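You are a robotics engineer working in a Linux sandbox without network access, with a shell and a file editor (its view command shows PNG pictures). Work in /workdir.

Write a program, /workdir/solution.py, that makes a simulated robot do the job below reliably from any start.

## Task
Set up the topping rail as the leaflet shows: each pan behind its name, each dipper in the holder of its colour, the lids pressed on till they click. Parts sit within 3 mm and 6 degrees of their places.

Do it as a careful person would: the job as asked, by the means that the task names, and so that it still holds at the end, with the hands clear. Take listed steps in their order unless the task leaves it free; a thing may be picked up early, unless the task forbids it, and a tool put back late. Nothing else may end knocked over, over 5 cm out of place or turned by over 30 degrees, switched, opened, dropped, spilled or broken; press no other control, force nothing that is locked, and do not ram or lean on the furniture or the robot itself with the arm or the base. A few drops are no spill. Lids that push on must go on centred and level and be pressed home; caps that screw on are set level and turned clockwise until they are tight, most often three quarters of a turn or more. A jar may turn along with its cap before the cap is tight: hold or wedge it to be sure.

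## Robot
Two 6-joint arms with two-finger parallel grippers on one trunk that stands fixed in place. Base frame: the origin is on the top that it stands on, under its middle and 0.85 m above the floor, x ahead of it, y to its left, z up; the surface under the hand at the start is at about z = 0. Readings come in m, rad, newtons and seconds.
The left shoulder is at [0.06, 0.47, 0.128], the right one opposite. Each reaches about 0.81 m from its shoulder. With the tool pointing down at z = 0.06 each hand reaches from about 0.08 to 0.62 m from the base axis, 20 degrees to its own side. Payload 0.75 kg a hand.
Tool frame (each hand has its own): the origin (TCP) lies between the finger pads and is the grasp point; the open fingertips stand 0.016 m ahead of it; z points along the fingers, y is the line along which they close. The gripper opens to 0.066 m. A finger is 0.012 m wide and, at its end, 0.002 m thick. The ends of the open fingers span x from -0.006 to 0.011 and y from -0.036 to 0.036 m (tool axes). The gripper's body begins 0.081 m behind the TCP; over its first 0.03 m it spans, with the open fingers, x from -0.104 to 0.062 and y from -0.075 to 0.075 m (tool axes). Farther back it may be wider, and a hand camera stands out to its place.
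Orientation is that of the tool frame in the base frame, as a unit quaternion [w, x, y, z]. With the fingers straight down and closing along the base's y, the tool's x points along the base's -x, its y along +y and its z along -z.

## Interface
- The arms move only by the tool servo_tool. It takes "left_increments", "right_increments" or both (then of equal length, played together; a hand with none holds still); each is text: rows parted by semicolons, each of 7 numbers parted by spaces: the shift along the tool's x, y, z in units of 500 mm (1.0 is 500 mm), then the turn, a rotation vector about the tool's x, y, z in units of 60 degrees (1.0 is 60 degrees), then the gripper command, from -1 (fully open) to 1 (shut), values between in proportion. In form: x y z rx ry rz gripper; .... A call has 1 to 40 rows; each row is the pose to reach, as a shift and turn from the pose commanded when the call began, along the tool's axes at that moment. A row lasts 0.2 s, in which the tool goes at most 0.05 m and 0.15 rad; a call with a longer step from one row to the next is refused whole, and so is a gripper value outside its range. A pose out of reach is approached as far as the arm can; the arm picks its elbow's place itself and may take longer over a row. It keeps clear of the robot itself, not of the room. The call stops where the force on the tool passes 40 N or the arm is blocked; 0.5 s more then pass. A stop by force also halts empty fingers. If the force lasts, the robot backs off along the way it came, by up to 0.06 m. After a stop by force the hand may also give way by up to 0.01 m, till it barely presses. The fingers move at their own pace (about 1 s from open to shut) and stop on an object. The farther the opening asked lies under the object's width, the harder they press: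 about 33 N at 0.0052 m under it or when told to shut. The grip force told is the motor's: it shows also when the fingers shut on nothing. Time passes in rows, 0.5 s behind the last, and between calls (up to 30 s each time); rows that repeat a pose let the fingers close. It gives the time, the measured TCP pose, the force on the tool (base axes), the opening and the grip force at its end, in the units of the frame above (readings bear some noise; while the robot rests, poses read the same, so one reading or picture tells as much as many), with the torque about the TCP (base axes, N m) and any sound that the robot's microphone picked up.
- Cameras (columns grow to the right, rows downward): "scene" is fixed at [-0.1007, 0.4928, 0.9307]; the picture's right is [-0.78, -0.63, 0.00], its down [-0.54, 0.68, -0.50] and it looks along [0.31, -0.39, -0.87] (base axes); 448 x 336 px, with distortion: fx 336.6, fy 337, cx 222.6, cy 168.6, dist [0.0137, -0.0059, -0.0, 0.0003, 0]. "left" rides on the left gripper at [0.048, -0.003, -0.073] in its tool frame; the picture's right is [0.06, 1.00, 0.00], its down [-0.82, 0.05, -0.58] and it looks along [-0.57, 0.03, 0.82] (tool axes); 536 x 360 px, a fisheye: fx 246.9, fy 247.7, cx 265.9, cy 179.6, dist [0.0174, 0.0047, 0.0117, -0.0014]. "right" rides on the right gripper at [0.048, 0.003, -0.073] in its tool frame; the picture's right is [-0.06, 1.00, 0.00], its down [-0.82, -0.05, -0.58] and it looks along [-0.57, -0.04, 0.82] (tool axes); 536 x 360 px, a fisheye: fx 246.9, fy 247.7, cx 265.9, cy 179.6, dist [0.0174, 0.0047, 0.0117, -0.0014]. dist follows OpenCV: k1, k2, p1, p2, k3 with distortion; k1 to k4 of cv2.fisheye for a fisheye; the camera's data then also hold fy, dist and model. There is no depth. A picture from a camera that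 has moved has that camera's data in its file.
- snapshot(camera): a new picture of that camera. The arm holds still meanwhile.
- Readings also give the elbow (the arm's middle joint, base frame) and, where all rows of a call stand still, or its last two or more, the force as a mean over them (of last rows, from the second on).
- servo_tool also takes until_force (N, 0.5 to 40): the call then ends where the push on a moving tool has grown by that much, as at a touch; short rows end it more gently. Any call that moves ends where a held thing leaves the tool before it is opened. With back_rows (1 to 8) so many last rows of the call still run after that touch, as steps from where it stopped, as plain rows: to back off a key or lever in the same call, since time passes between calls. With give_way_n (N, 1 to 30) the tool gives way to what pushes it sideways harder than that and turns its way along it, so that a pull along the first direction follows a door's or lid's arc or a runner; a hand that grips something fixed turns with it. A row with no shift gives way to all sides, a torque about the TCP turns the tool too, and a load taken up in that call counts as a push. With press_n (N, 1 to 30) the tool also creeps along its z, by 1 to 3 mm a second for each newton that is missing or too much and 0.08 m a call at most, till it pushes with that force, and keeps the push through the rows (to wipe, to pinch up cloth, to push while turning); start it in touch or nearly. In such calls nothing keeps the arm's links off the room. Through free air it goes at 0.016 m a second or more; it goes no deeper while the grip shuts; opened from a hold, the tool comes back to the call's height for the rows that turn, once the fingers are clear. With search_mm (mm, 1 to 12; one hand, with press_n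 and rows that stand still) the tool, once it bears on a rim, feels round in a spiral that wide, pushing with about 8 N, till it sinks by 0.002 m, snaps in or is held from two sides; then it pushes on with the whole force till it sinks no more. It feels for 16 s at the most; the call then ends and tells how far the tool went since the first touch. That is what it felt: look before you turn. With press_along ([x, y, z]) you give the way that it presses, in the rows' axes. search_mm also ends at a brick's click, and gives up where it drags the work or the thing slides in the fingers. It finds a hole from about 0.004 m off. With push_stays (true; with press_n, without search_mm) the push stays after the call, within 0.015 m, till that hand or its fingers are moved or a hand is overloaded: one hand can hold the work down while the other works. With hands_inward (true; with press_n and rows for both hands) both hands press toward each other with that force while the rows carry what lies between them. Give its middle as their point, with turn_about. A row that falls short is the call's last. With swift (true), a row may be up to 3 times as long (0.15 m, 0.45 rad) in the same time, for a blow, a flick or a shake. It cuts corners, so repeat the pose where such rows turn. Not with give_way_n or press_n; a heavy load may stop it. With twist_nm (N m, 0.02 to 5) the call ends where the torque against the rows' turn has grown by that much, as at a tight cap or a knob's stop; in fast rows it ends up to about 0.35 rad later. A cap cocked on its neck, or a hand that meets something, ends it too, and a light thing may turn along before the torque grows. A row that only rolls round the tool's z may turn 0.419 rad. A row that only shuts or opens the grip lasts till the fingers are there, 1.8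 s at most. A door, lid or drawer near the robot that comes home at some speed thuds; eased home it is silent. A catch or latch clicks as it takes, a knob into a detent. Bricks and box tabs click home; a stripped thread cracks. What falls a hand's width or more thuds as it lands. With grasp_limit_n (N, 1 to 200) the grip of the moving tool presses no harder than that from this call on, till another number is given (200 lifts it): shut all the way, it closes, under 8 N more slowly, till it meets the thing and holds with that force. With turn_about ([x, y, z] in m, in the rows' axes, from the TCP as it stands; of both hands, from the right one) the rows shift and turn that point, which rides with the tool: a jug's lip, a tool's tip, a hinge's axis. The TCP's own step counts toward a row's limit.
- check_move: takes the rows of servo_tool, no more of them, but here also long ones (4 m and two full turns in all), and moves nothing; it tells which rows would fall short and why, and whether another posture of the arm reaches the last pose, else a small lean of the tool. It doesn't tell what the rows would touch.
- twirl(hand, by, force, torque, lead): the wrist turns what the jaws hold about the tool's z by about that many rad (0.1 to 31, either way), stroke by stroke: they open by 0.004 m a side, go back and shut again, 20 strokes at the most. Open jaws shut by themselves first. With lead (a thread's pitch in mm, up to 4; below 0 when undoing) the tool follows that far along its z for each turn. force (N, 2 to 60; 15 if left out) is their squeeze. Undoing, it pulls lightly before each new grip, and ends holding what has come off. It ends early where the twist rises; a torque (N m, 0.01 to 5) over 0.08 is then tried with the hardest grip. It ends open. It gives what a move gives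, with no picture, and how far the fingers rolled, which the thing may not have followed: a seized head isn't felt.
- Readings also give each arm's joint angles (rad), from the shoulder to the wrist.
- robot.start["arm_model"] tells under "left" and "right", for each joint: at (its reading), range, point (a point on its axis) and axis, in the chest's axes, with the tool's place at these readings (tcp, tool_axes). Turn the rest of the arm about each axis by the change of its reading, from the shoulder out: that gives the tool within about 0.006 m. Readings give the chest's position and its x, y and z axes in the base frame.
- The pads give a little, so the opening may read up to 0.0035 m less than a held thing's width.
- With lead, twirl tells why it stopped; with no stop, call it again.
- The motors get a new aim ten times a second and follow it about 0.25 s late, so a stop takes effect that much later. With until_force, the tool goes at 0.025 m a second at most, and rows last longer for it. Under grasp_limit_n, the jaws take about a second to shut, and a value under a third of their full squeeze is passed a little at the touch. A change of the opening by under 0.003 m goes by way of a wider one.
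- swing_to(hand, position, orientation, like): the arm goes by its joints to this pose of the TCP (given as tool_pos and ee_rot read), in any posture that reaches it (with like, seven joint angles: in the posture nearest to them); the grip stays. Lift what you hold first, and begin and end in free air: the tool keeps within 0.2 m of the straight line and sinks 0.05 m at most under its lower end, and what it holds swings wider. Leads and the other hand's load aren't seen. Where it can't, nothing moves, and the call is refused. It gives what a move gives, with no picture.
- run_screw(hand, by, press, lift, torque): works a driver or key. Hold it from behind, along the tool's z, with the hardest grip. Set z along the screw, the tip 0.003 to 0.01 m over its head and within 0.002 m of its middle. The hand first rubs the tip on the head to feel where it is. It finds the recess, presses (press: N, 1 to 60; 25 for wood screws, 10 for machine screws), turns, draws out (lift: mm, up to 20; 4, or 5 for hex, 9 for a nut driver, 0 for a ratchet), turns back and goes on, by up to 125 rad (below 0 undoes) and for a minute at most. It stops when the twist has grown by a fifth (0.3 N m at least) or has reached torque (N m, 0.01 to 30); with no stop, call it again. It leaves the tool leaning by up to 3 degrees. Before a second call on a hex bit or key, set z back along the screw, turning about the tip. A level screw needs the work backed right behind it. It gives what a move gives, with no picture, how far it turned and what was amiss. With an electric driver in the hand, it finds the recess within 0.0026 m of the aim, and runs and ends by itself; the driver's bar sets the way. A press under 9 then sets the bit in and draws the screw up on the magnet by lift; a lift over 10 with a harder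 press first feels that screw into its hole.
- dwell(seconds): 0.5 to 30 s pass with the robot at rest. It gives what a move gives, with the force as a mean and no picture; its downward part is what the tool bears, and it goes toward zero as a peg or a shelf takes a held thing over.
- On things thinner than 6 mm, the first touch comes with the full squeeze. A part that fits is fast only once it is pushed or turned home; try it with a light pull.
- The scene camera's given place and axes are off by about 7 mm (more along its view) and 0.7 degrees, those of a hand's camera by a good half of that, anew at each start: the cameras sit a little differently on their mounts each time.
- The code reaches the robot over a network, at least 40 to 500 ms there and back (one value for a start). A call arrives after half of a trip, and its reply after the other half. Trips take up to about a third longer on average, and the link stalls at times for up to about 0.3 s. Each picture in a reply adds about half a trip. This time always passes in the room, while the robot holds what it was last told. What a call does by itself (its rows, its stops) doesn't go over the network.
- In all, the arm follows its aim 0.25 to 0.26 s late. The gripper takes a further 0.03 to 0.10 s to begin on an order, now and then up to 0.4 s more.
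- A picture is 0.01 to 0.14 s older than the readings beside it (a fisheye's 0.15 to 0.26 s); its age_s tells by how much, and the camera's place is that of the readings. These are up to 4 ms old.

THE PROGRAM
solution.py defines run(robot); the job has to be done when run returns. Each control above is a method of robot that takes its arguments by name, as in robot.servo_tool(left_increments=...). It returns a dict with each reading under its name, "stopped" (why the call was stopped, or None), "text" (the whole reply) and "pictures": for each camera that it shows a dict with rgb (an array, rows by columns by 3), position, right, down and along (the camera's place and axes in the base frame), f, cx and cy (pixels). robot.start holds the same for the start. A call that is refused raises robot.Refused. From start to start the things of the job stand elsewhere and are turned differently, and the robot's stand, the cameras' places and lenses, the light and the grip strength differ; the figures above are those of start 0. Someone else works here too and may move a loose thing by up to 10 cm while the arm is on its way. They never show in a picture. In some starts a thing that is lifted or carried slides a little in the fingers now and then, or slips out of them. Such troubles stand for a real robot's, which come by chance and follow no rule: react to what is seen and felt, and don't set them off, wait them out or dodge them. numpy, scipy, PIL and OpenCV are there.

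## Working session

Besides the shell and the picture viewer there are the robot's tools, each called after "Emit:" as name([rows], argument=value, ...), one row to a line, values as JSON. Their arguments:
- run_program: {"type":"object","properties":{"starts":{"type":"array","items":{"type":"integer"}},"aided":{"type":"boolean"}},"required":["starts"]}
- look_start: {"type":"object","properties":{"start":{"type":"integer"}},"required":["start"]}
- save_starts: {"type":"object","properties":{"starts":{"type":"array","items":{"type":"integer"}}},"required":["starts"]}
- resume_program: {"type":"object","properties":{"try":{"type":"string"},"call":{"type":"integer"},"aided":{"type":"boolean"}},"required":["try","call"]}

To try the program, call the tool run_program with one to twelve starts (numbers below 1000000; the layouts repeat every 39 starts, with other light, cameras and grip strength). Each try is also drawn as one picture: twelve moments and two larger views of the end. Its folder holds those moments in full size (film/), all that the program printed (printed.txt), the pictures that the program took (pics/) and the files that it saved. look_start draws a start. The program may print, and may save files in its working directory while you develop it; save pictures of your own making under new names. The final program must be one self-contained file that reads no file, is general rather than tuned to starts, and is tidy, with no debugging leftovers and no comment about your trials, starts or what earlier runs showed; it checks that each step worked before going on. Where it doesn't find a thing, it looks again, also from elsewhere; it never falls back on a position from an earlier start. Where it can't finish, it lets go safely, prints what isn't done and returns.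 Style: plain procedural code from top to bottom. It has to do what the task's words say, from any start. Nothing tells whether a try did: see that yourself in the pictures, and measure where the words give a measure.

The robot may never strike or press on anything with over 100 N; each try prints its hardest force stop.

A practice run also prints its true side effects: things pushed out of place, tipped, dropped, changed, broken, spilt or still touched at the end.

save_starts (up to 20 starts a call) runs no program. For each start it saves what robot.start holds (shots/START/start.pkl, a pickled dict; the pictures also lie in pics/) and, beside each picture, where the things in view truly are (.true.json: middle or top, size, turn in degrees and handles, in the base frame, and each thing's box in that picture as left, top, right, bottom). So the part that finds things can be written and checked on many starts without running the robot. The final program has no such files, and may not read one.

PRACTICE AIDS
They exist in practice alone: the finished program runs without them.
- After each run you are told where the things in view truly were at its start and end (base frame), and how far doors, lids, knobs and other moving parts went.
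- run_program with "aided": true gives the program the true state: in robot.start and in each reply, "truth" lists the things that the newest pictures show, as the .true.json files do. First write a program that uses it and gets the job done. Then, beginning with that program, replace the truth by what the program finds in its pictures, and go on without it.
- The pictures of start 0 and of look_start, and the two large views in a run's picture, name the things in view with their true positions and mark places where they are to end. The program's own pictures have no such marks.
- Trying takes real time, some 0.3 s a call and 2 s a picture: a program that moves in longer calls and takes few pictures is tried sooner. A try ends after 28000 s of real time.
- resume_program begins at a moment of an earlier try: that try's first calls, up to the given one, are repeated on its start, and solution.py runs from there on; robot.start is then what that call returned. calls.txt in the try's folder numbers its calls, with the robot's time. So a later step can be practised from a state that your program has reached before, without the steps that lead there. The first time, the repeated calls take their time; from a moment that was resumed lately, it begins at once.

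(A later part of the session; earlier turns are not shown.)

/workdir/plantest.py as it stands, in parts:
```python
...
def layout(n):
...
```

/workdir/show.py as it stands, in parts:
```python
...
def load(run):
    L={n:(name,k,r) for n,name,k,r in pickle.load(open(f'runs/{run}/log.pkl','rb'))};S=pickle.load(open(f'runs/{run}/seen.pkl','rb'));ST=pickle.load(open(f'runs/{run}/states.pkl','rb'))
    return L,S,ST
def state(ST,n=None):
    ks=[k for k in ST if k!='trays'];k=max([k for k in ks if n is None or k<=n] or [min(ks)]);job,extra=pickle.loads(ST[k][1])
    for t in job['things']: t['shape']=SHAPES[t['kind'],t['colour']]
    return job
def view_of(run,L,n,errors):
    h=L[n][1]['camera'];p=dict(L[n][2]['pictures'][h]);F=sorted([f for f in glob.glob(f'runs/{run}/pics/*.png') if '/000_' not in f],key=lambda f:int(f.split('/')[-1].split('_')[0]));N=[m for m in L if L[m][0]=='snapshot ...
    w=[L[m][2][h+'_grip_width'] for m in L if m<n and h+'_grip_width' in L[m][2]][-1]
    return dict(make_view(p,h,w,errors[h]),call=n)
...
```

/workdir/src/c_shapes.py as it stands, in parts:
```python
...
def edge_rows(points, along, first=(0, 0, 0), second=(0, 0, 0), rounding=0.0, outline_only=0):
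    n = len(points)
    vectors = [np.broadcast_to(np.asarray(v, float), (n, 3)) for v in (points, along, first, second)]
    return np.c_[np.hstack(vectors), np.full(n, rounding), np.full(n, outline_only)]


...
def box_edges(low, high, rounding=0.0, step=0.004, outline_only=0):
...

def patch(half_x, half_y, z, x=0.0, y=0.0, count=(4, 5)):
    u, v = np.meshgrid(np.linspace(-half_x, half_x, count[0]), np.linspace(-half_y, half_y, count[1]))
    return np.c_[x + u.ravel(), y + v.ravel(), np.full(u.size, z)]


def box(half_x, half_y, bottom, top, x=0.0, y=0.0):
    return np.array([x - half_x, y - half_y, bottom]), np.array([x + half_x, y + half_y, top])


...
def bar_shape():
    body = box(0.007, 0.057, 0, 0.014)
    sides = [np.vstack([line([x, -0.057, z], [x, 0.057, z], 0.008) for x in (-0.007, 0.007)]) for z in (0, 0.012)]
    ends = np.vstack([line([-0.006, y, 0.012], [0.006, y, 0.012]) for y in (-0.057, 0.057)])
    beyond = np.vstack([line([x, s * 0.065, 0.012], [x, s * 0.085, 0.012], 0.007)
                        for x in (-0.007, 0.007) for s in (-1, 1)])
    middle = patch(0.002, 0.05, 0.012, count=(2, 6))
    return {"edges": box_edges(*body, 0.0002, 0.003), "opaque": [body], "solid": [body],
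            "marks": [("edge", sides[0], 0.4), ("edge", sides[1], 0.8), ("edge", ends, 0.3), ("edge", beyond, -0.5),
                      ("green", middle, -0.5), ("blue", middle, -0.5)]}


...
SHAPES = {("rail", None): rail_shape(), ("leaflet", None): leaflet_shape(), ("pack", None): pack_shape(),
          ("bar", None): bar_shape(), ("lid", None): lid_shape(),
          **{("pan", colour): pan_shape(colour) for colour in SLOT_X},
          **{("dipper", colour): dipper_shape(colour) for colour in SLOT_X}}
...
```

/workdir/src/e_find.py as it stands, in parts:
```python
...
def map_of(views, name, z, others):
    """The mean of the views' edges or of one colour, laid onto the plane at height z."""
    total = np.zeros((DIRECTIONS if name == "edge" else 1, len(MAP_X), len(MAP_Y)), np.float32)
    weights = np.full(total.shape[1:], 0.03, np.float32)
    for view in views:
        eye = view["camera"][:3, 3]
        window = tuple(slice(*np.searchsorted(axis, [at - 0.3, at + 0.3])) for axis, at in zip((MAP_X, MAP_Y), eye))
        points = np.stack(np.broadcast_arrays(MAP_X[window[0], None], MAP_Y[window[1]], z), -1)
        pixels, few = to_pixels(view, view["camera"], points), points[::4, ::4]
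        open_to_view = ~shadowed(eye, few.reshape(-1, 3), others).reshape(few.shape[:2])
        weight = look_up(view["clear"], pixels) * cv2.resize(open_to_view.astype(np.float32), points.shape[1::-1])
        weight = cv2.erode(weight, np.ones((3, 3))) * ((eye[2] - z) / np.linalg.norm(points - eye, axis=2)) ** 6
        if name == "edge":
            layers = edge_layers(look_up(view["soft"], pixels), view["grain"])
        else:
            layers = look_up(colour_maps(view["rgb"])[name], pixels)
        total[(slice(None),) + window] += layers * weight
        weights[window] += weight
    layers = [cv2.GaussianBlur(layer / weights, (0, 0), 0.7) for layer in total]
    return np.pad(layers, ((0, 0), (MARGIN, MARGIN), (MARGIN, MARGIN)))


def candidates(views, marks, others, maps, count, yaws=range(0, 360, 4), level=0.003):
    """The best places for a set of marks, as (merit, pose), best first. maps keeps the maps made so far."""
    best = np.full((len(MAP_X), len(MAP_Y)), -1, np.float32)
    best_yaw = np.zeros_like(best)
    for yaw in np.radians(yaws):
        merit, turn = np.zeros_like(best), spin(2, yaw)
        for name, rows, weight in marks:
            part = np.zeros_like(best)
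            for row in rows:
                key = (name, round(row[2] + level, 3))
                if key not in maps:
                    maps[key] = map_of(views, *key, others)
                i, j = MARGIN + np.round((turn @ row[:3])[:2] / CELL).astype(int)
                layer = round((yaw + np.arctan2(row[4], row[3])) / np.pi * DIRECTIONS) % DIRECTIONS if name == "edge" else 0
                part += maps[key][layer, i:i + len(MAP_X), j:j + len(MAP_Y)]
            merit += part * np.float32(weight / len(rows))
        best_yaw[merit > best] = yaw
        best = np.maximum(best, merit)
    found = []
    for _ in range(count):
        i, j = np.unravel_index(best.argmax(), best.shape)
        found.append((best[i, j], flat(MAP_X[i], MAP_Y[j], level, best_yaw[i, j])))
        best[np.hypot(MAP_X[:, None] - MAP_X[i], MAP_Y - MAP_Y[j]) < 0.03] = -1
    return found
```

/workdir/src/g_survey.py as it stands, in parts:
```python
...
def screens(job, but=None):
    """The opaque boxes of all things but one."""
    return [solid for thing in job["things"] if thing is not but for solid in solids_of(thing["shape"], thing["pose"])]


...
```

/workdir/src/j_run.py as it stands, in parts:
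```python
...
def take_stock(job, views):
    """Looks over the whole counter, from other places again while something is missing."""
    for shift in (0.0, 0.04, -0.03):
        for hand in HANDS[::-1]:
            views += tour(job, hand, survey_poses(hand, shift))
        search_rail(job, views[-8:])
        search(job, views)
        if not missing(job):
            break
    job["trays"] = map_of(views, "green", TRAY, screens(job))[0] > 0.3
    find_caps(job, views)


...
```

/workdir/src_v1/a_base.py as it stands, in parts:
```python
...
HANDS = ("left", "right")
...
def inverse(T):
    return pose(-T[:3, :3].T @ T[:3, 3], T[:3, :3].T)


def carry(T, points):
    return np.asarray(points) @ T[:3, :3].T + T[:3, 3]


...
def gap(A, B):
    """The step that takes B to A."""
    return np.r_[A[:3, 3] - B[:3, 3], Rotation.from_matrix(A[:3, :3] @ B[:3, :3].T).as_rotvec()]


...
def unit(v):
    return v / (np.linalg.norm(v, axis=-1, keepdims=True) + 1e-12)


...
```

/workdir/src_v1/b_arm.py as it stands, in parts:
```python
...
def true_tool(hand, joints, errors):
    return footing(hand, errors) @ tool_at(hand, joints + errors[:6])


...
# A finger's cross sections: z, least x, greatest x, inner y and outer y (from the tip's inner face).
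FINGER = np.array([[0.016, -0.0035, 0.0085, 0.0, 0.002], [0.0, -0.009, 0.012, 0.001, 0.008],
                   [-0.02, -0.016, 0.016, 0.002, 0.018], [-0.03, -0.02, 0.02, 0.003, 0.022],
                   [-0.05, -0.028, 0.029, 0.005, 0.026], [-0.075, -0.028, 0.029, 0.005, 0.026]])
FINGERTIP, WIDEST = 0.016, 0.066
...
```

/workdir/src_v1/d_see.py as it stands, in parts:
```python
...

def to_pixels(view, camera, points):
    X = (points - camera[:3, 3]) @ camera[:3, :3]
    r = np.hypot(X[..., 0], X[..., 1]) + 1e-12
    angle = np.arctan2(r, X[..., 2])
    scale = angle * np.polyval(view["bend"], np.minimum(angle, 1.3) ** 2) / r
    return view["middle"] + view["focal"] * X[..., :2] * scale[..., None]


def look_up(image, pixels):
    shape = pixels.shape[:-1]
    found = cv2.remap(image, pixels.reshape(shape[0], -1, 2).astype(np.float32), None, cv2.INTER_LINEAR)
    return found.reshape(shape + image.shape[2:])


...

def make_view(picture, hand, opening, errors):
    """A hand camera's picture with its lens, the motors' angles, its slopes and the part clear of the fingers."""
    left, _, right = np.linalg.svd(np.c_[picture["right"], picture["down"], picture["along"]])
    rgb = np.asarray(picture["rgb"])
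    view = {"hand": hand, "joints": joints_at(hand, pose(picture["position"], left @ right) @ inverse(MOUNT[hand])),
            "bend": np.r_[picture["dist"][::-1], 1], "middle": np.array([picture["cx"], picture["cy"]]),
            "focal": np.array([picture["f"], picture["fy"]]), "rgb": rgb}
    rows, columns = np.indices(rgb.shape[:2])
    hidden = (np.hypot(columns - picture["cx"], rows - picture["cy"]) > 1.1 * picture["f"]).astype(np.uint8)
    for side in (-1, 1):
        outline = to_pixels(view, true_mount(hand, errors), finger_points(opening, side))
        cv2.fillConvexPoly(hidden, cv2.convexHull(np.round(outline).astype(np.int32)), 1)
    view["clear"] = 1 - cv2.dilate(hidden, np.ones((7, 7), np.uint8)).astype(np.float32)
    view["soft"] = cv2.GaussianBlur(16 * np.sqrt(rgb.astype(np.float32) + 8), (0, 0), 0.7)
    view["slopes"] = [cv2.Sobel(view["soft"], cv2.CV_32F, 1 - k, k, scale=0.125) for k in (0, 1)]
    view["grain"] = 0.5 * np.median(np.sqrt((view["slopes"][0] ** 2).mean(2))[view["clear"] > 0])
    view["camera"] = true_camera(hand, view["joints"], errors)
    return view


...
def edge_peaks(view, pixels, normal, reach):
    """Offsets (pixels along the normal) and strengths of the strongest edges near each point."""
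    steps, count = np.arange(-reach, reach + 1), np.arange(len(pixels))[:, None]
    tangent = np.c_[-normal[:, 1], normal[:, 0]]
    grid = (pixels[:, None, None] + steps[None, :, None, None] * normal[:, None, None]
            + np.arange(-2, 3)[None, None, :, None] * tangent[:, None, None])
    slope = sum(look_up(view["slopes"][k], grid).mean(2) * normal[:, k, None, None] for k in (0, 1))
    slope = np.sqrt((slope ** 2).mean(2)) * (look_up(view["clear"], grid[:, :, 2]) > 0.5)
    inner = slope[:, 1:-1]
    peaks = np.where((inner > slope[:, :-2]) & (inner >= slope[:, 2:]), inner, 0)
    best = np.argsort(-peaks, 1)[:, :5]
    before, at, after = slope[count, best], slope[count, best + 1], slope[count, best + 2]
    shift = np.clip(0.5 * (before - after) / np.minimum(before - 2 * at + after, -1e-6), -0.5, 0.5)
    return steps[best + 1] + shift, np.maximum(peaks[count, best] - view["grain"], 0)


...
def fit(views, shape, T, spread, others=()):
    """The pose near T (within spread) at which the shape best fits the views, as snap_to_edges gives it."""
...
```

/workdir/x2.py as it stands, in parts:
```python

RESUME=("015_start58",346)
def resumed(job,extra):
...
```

View /workdir/v/a.png

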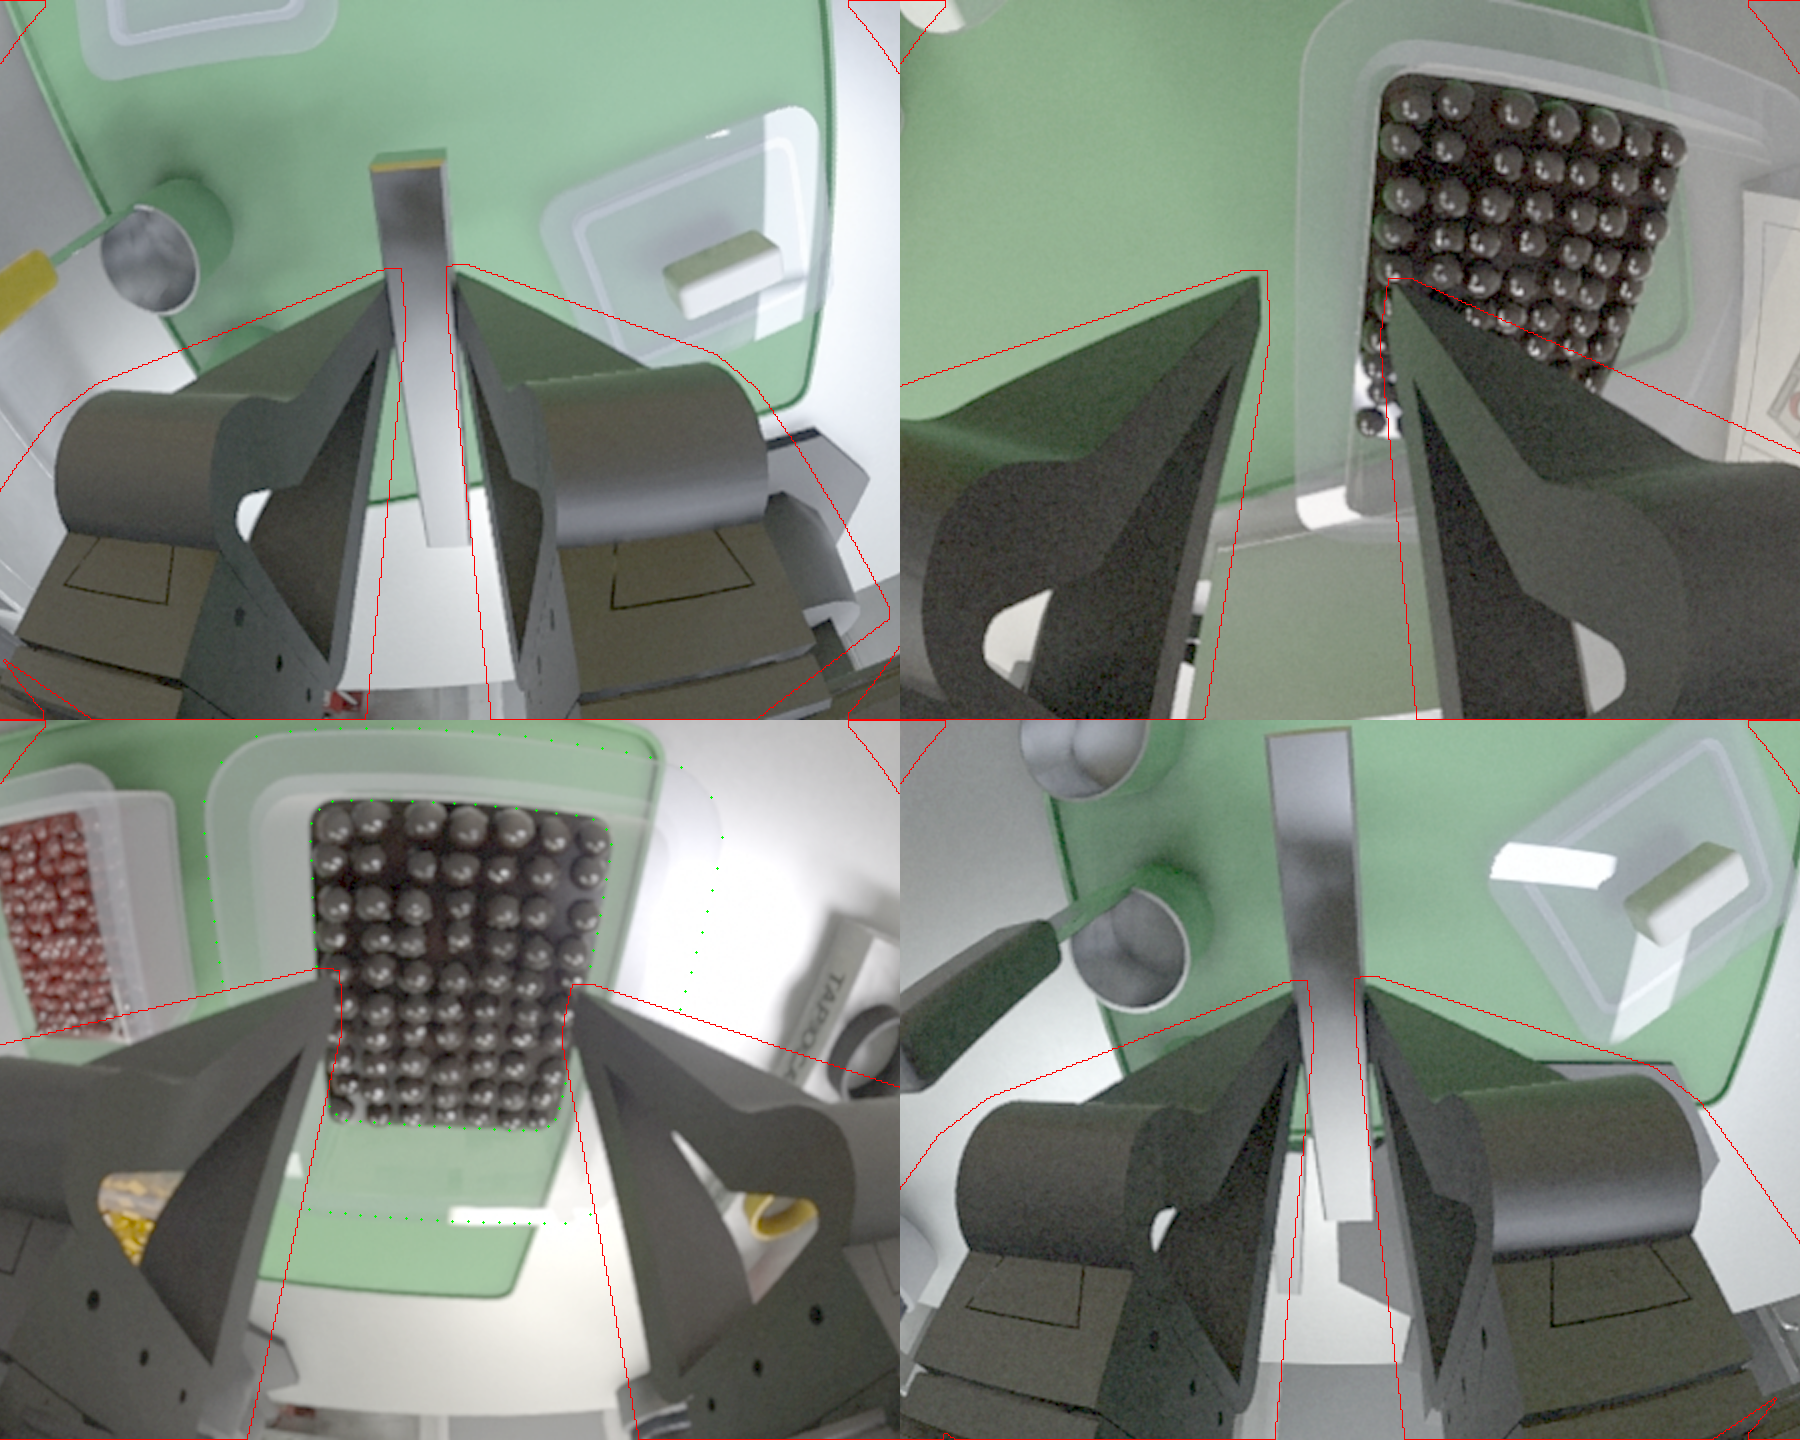

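```bash
cd /workdir && rm -rf src_v2 && cp -r src src_v2 && python3 - <<'E'
import re
def sub(f,a,b,n=1):
    s=open('src/'+f).read();assert s.count(a)>=1,(f,a);open('src/'+f,'w').write(s.replace(a,b))
sub('b_arm.py','''FINGER = np.array([[0.016, -0.0035, 0.0085, 0.0, 0.002], [0.0, -0.009, 0.012, 0.001, 0.008],
                   [-0.02, -0.016, 0.016, 0.002, 0.018], [-0.03, -0.02, 0.02, 0.003, 0.022],
                   [-0.05, -0.028, 0.029, 0.005, 0.026], [-0.075, -0.028, 0.029, 0.005, 0.026]])''',
'''FINGER = np.array([[0.016, -0.0035, 0.0085, 0.0003, 0.002], [0.0, -0.009, 0.012, 0.0018, 0.0085],
                   [-0.02, -0.016, 0.016, 0.0038, 0.018], [-0.03, -0.02, 0.02, 0.0048, 0.022],
                   [-0.05, -0.028, 0.029, 0.0068, 0.026], [-0.075, -0.028, 0.029, 0.0075, 0.026]])''')
sub('c_shapes.py','''def patch(''','''def bevelled_edges(low, high, bevel, step):
    """The edges of a box on which each face meets a bevel."""
    rows, sharp = [], box_edges(low + bevel, high - bevel, 0.0, step)
    points, along, first, second = (sharp[:, k:k + 3] for k in (0, 3, 6, 9))
    for face in (first, second):
        rows.append(edge_rows(points + bevel * face, along, face, unit(first + second)))
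    return np.vstack(rows)


def patch(''')
sub('c_shapes.py','''box_edges(*body, 0.0002, 0.003), "opaque": [body]''','''bevelled_edges(*body, 0.001, 0.004), "opaque": [box(0.0064, 0.0564, 0.0006, 0.0134)]''')
sub('d_see.py','''def make_view(''','''def softened(rgb):
    return cv2.GaussianBlur(16 * np.sqrt(rgb.astype(np.float32) + 8), (0, 0), 0.7)


def make_view(''')
sub('d_see.py','''    view["soft"] = cv2.GaussianBlur(16 * np.sqrt(rgb.astype(np.float32) + 8), (0, 0), 0.7)
    view["slopes"] = [cv2.Sobel(view["soft"], cv2.CV_32F, 1 - k, k, scale=0.125) for k in (0, 1)]
    view["grain"] = 0.5 * np.median(np.sqrt((view["slopes"][0] ** 2).mean(2))[view["clear"] > 0])
''','''    slopes = [cv2.Sobel(softened(rgb), cv2.CV_32F, 1 - k, k, scale=0.125) for k in (0, 1)]
    view["slopes"] = [np.round(slope / SLOPE_UNIT).astype(np.int16) for slope in slopes]
    view["grain"] = 0.5 * np.median(np.sqrt((slopes[0] ** 2).mean(2))[view["clear"] > 0])
''')
sub('d_see.py','''def to_pixels(''','''SLOPE_UNIT = 0.01


def to_pixels(''')
sub('d_see.py','slope = np.sqrt((slope ** 2).mean(2)) * (look_up','slope = SLOPE_UNIT * np.sqrt((slope ** 2).mean(2)) * (look_up')
sub('d_see.py','        slope = np.sqrt((slope ** 2).mean(2))\n','        slope = SLOPE_UNIT * np.sqrt((slope ** 2).mean(2))\n')
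sub('e_find.py','look_up(view["soft"], pixels)','look_up(softened(view["rgb"]), pixels)')
sub('g_survey.py','look_up(view["soft"], pixels)','look_up(softened(view["rgb"]), pixels)')
sub('e_find.py','''"""The mean of the views' edges or of one colour, laid onto the plane at height z."""''','''"""The mean of the views' edges or of one colour (0 to 255), laid onto the plane at height z."""''')
sub('e_find.py','layers = [cv2.GaussianBlur(layer / weights, (0, 0), 0.7) for layer in total]','layers = [cv2.convertScaleAbs(cv2.GaussianBlur(layer / weights, (0, 0), 0.7), alpha=255) for layer in total]')
sub('e_find.py','np.float32(weight / len(rows))','np.float32(weight / len(rows) / 255)')
sub('g_survey.py','screens(job))[0] > 0.3','screens(job))[0] > 75')
E
cat > bart.py <<'E'
from show import *
import lib
# in-hand bar pictures: fit with several bevels, print the pose in the tool frame
out={}
for run in sorted(glob.glob('runs/01[45]_*')):
    run=run[5:]
    try: L,S,ST=load(run)
    except Exception: continue
    ks=[k for k in ST if k!='trays']
    for k in ks:
        if ST[k][0]!='set_in': continue
        job=state(ST,k);h=[h for h in HANDS if job['held'][h]][0];th=job['held'][h]
        if th['kind']!='bar': continue
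        calls=[c for c,_,kk,T in S if kk[0]=='bar' and k<=c<k+14][:3];nominal=inverse(th['grip']['tool'])
        V=[view_of(run,L,c,job['errors']) for c in calls]
        for b in eval(sys.argv[1]):
            sh=dict(SHAPES['bar',None]);body=box(.007,.057,0,.014);sh['edges']=bevelled_edges(*body,b,.004) if b else box_edges(*body,.0002,.003)
            for v in V:
                tool=true_tool(h,v['joints'],job['errors'][h]);known=tool@nominal
                arm=known[:3,3]-carry(tool,[0,0,FINGERTIP-.004]);J=np.block([[tool[:3,:3],np.cross(tool[:3,:3].T,arm).T],[np.zeros((3,3)),tool[:3,:3]]])
                T,_,s=fit([v],sh,known,J@np.diag([.002,.0007,.002,.015,.03,.015])**2@J.T,[])
                g=gap(inverse(tool)@T,nominal)*1e3;out.setdefault(b,[]).append((run,k,s,g))
                if len(sys.argv)>2: print(run,h,v['call'],b,'%.2f'%s,g)
for b,R in out.items():
    G=np.array([r[3] for r in R]);keys=[r[:2] for r in R];W=np.array([g-G[[q==kk for q in keys]].mean(0) for g,kk in zip(G,keys)])
    print(b,len(R),'share %.3f'%np.mean([r[2] for r in R]),'mean',G.mean(0),'sd',G.std(0),'within',W.std(0))
E
export OMP_NUM_THREADS=1 OPENBLAS_NUM_THREADS=1; time python3 bart.py "[0,.0006,.0008,.001,.0012,.0015]"
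```

```text
Traceback (most recent call last):
  File "<stdin>", line 44, in <module>
  File "<stdin>", line 3, in sub
AssertionError: ('g_survey.py', 'screens(job))[0] > 0.3')
Traceback (most recent call last):
  File "/workdir/bart.py", line 14, in <module>
    calls=[c for c,_,kk,T in S if kk[0]=='bar' and k<=c<k+14][:3];nominal=inverse(th['grip']['tool'])
                                                                                  ~~^^^^^^^^
KeyError: 'grip'

real	0m0.689s
user	0m0.560s
sys	0m0.108s
```

```bash
cd /workdir && sed -i 's/screens(job))\[0\] > 0.3/screens(job))[0] > 75/' src/j_run.py && sed -i "s/glob.glob('runs\/01\[45\]_\*')/glob.glob('runs\/015_*')/" bart.py && export OMP_NUM_THREADS=1 OPENBLAS_NUM_THREADS=1; time python3 bart.py "[0,.0006,.0008,.001,.0012,.0015]"
```

```text
0 36 share 0.817 mean [-0.03  0.1   0.73  0.87 -4.07  0.39] sd [ 0.95  0.3   1.12  4.44 22.21  6.22] within [ 0.36  0.14  0.63  1.99 15.05  3.25]
0.0006 36 share 0.804 mean [ 0.22  0.07  0.05  0.1  -1.58 -0.66] sd [ 0.9   0.22  1.18  3.12 18.2   6.8 ] within [ 0.35  0.1   0.65  1.39 11.64  3.62]
0.0008 36 share 0.793 mean [ 0.37  0.09 -0.33 -0.24 -0.44 -0.85] sd [ 0.99  0.21  1.12  3.05 17.53  6.55] within [ 0.33  0.08  0.5   1.17 12.03  2.46]
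0.001 36 share 0.782 mean [ 0.48  0.12 -0.76  0.27  2.95 -0.52] sd [ 1.01  0.2   1.18  2.91 16.75  6.43] within [ 0.26  0.05  0.48  1.23 11.52  2.34]
0.0012 36 share 0.759 mean [ 0.58  0.12 -1.24  1.04  6.91 -0.17] sd [ 0.99  0.21  1.2   3.42 17.28  6.89] within [ 0.28  0.07  0.47  1.28 11.48  3.07]
0.0015 36 share 0.700 mean [ 0.65  0.13 -1.54  2.12  4.77  0.2 ] sd [ 1.01  0.21  1.16  2.89 18.34  7.25] within [ 0.31  0.1   0.65  1.35 16.3   4.13]
real	0m18.278s
user	0m18.454s
sys	0m0.700s
```

```bash
cd /workdir && export OMP_NUM_THREADS=1 OPENBLAS_NUM_THREADS=1; sed -i 's/bevelled_edges(\*body, 0.001, 0.004)/bevelled_edges(*body, 0.0008, 0.004)/' src/c_shapes.py; python3 bart.py "[.0008]" v | sed 's/015_start//; s/0.0008//'; python3 - <<'E'
# pack offsets against the grip end
import glob,re
for f in sorted(glob.glob('runs/01[45]_*/notes.txt')):
    m=None
    for l in open(f):
        if l.startswith('MOVE pack'): m=l[l.index('to ['):].strip()
        if l.startswith('RESULT pack'): print(f[5:17],m,'|',l[12:62].strip())
E
```

```text
40 right 164  0.78 [ 1.22 -0.03 -0.84  1.76 -3.66 -4.58]
40 right 167  0.79 [ 0.61  0.07  0.23  1.59 -3.44 -3.5 ]
40 right 174  0.79 [  1.4    0.     0.18   2.44 -14.2   -1.59]
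40 right 203  0.83 [ -0.64  -0.27  -0.01   7.45 -19.75 -13.55]
40 right 206  0.81 [ -0.32   0.01  -0.51   1.55 -12.16  -2.72]
40 right 210  0.80 [ -0.45   0.07  -0.1    1.15 -14.33  -1.45]
40 right 294  0.82 [  1.19   0.06  -1.06  -0.25   9.   -10.49]
40 right 297  0.71 [ 1.38  0.36  0.32 -2.91  6.05 -8.27]
40 right 304  0.81 [ 2.14  0.16  1.33  1.37 63.39 -6.54]
40 right 323  0.88 [ 1.41 -0.11 -0.33  2.25  1.92 12.83]
40 right 326  0.80 [ 1.26  0.03 -0.66 -0.48  1.67  4.67]
40 right 331  0.88 [ 1.2  -0.1  -0.36  2.02  1.08  7.22]
41 right 285  0.87 [ 0.06 -0.31 -1.52  1.34 -1.26  5.47]
41 right 288  0.79 [ 0.05 -0.34 -1.81  0.87 -1.95  5.97]
41 right 292  0.78 [ 0.21 -0.37 -2.02  2.03  2.68  5.18]
41 left 342  0.73 [-0.76 -0.16 -0.75 -2.15 -0.53  9.77]
41 left 344  0.72 [-0.67 -0.07 -0.52  0.01  0.55  9.04]
41 left 350  0.72 [-0.78 -0.06 -0.47 -0.01 -2.    8.72]
46 right 184  0.77 [  2.1    0.23   0.76   1.57 -12.21   0.9 ]
46 right 187  0.83 [ 2.45  0.18  2.53 -0.81 15.73 -2.38]
46 right 191  0.80 [ 2.52  0.16  2.44 -1.05 18.56 -1.93]
46 right 227  0.85 [ -0.87   0.27  -0.46   0.33 -18.82  -3.07]
46 right 231  0.82 [-0.78  0.2   1.72  1.35 37.87 -5.26]
46 right 235  0.79 [ 0.14  0.16  1.58  0.87 30.1  -4.89]
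58 right 225  0.71 [-0.03  0.34 -1.87 -9.03 16.45 -9.06]
58 right 227  0.73 [  0.54   0.42  -2.04  -8.3   11.51 -12.34]
58 right 233  0.72 [ -1.43   0.48  -1.69  -8.52  -6.29 -12.02]
58 right 302  0.87 [  0.14   0.13  -0.43  -0.84 -13.52   1.76]
58 right 306  0.80 [  0.21   0.3   -0.54  -0.75 -11.92  -2.9 ]
58 right 313  0.79 [ 0.24  0.29 -0.71 -1.55 -7.42 -3.69]
67 right 178  0.81 [ -0.2    0.12  -1.1   -0.21 -10.99  -0.01]
67 right 181  0.77 [  0.22   0.33  -0.71  -0.27 -22.16   0.27]
67 right 188  0.77 [  0.24   0.31  -0.67  -0.43 -26.03   4.61]
74 right 229  0.84 [  0.     0.18  -0.67  -0.65 -18.15   5.36]
74 right 232  0.80 [-0.39  0.16 -0.71 -0.62 -4.86  0.91]
74 right 239  0.78 [-0.43  0.19 -0.52  0.31 -6.57 -3.04]
 36 share 0.793 mean [ 0.37  0.09 -0.33 -0.24 -0.44 -0.85] sd [ 0.99  0.21  1.12  3.05 17.53  6.55] within [ 0.33  0.08  0.5   1.17 12.03  2.46]
014_start4/n to [-62.6  27.3   6. ] tool [-37.    0.   27.7] [ 0.3  0.  -1. ] | [-0.5  0.8 -0.3 -4.9  1.7  4.3]
014_start4/n to [62.6 27.3  6. ] tool [-34.8   0.   27. ] [ 0.1  0.  -1. ] | [-2.2  0.1 -0.7 -4.7 -5.8  2.7]
014_start41/ to [-62.6  27.3   6. ] tool [37.  -0.  27.7] [-0.3  0.  -1. ] | [ -0.5   0.1  -1.7  -7.1 -22.8   0.3]
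014_start41/ to [62.6 27.3  6. ] tool [-45.6   0.   25.4] [ 0.5 -0.  -0.8] | [-0.8  0.  -0.5  3.3 -3.9 13.4]
014_start46/ to [-62.6  27.3   6. ] tool [39.7  0.  26.3] [-0.1  0.  -1. ] | [  1.3   0.5  -0.1  -3.4   1.8 -14.4]
014_start46/ to [62.6 27.3  6. ] tool [37.  -0.  27.7] [-0.3  0.  -1. ] | [ 0.6  0.1 -0.9 -3.4 -1.9 13.7]
014_start58/ to [62.6 27.3  6. ] tool [-34.8   0.   27. ] [ 0.1  0.  -1. ] | [ -1.6  -0.5  -3.3  -1.1 -11.2  -8.8]
015_start40/ to [62.6 27.3  6. ] tool [-39.7   0.   26.3] [ 0.1 -0.  -1. ] | 117 4 0.73 [-2.1 -0.4 -0.3  0.2 -0.2 14.1] 0.84 [-
015_start40/ to [-62.6  27.3   6. ] tool [45.6  0.  25.4] [-0.5  0.  -0.8] | 147 4 0.86 [ 0.2 -0.1 -0.3 -0.3  0.2 -3.4] 0.89 [
015_start41/ to [-62.6  27.3   6. ] tool [-41.8   0.   26.3] [ 0.3 -0.  -1. ] | 124 4 0.92 [ 0.9  1.  -0.   0.2  0.  -8.9] 0.92 [
015_start41/ to [62.6 27.3  6. ] tool [-45.6   0.   25.4] [ 0.5 -0.  -0.8] | 270 4 0.90 [-0.9 -1.2 -0.1 -0.1  0.   3. ] 0.90 [
015_start46/ to [-62.6  27.3   6. ] tool [39.7  0.  26.3] [-0.1  0.  -1. ] | 114 4 0.92 [ 1.7  1.1 -0.1  0.3  0.  -5.7] 0.93 [
015_start46/ to [62.6 27.3  6. ] tool [-41.8   0.   26.3] [ 0.3 -0.  -1. ] | 170 4 0.93 [-1.5 -0.4  0.1  0.3  0.1  4.2] 0.94 [-
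015_start58/ to [62.6 27.3  6. ] tool [-39.7   0.   26.3] [ 0.1 -0.  -1. ] | 155 4 0.74 [ -2.2  -0.7  -0.3  -0.3   0.  -20.7] 0
015_start58/ to [-62.6  27.3   6. ] tool [45.6  0.  25.4] [-0.5  0.  -0.8] | 186 4 0.85 [  1.2  -0.4  -0.3  -0.3   0.2 -20.4] 0
015_start67/ to [-62.6  27.3   6. ] tool [-41.8   0.   26.3] [ 0.3 -0.  -1. ] | 133 4 0.77 [ -0.2   1.   -0.1   0.   -0.1 -12.4] 0
015_start67/ to [62.6 27.3  6. ] tool [-41.4   0.   28.1] [ 0.5  0.  -0.8] | 167 4 0.85 [-2.4 -0.8 -0.2  0.5 -0.  10.4] 0.89 [
015_start74/ to [-62.6  27.3   6. ] tool [-41.8   0.   26.3] [ 0.3 -0.  -1. ] | 183 4 0.92 [ 0.2  0.6 -0.1  0.   0.1 10.6] 0.92 [
015_start74/ to [62.6 27.3  6. ] tool [41.8  0.  26.3] [-0.3  0.  -1. ] | 216 4 0.88 [-1.2 -0.  -0.2 -0.   0.1  2. ] 0.90 [-
```

```bash
cd /workdir && export OMP_NUM_THREADS=1 OPENBLAS_NUM_THREADS=1; python3 - <<'E'
from plantest import *
P={}
for n in range(39):
    for t in layout(n)['things']: P.setdefault(t['kind'],[]).append(np.r_[t['pose'][:2,3]*1e3,n])
for k,v in P.items():
    v=np.array(v);print(k,len(v),v.min(0)[:2],v.max(0)[:2],'far:',[tuple(map(int,r)) for r in v[v[:,0]>500]][:14] if k!='leaflet' else '')
E
grep -h "cand bar" runs/015_*/notes.txt runs/014_*/notes.txt | awk '{print $(NF-1)+$NF, $0}' | sort -rn | head -42 | cut -c1-70 | paste - -
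```

```text
rail 39 [ 266. -122.] [387.  51.] far: []
pan 117 [189. 119.] [466. 462.] far: []
dipper 117 [ 155.   -366.35] [ 374.   -147.93] far: []
pack 78 [  22.93 -149.51] [522.84 455.41] far: [(522, -2, 20)]
bar 78 [  58. -618.] [614.  46.] far: [(576, -356, 2), (506, -141, 9), (614, -222, 19), (536, -243, 23), (510, -42, 35)]
lid 117 [ 221. -543.] [ 461. -207.] far: []
leaflet 39 [530.  70.] [582.46  98.09] far: 
1.98   cand bar None [ 241.3 -251.3    5.2] -117 1.08 0.90	1.94   cand bar None [ 229.9 -261.1    5.2] 95 1.03 0.91
1.94   cand bar None [ 223.7 -456.6    6.1] 91 1.11 0.83	1.94   cand bar None [ 155.7 -101.7    0.4] 2 1.05 0.89
1.94   cand bar None [ 103.4 -124.     1. ] 123 1.03 0.91	1.94   cand bar None [ 103.4 -123.8    1.3] 123 1.02 0.92
1.92   cand bar None [ 289.1 -338.1    7. ] 80 1.03 0.89	1.92   cand bar None [ 231.2 -260.7    6.1] 95 1.02 0.90
1.92   cand bar None [ 211.6 -370.4    5.9] 94 1.04 0.88	1.91   cand bar None [ 230.4 -260.8    6. ] 95 1.00 0.91
1.9   cand bar None [ 288.5 -338.1    7.2] 80 1.02 0.88	1.9   cand bar None [ 223.2 -414.6    6.9] 91 1.01 0.89
1.9   cand bar None [  61.4 -279.6    1.8] 54 1.02 0.88	1.88   cand bar None [ 215.7 -269.     6.6] -115 1.03 0.85
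1.86   cand bar None [  61.6 -280.     1.6] -126 0.99 0.87	1.84   cand bar None [ 480.3 -617.     0.2] 114 0.98 0.86
1.84   cand bar None [ 288.1 -278.5    6. ] 70 0.96 0.88	1.84   cand bar None [ 216.6 -268.9    7.8] -115 1.01 0.83
1.83   cand bar None [ 481.1 -617.     0.1] -66 0.97 0.86	1.79   cand bar None [ 346.5 -514.3    0.2] 55 0.90 0.89
1.79   cand bar None [ 345.9 -513.7    1.6] 55 0.93 0.86	1.78   cand bar None [ 346.  -513.7    1.4] -125 0.93 0.85
1.77   cand bar None [ 575.7 -354.8    0.6] 135 0.92 0.85	1.7   cand bar None [  67.  -345.     0.7] -94 0.87 0.83
1.66   cand bar None [ 611.8 -216.3    1.6] -150 0.80 0.86	1.59   cand bar None [ 613.3 -218.4    1.3] -150 0.72 0.87
1.54   cand bar None [ 81.4 298.4   0.9] 14 0.90 0.64	1.54   cand bar None [ 700.  -543.9    2. ] -180 0.72 0.82
1.53   cand bar None [ 618.4 -654.9    1.9] -179 0.71 0.82	1.53   cand bar None [ 609.5 -660.1    2.1] 0 0.77 0.76
1.53   cand bar None [ 574.2 -353.9    3. ] 134 0.70 0.83	1.51   cand bar None [ 612.3 -216.2    1.1] 30 0.72 0.79
1.51   cand bar None [ 53.  204.6   8.3] 33 0.90 0.61	1.51   cand bar None [ 176.7 -448.9   -0.2] 2 0.76 0.75
1.5   cand bar None [512.7 -46.3  -0.4] 178 0.73 0.77	1.5   cand bar None [ 662.2 -619.    -0.3] 180 0.73 0.77
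1.49   cand bar None [513.1 -46.5  -1.4] 178 0.74 0.75	1.49   cand bar None [ 85.  285.5   3.5] 20 0.92 0.57
1.49   cand bar None [ 174.6 -442.4   -4.6] 2 0.74 0.75	1.48   cand bar None [512.7 -46.5  -0.4] 178 0.74 0.74
1.47   cand bar None [ 72.7 219.    2.2] -166 0.84 0.63	1.47   cand bar None [ 72.7 219.    2.2] -166 0.84 0.63
```

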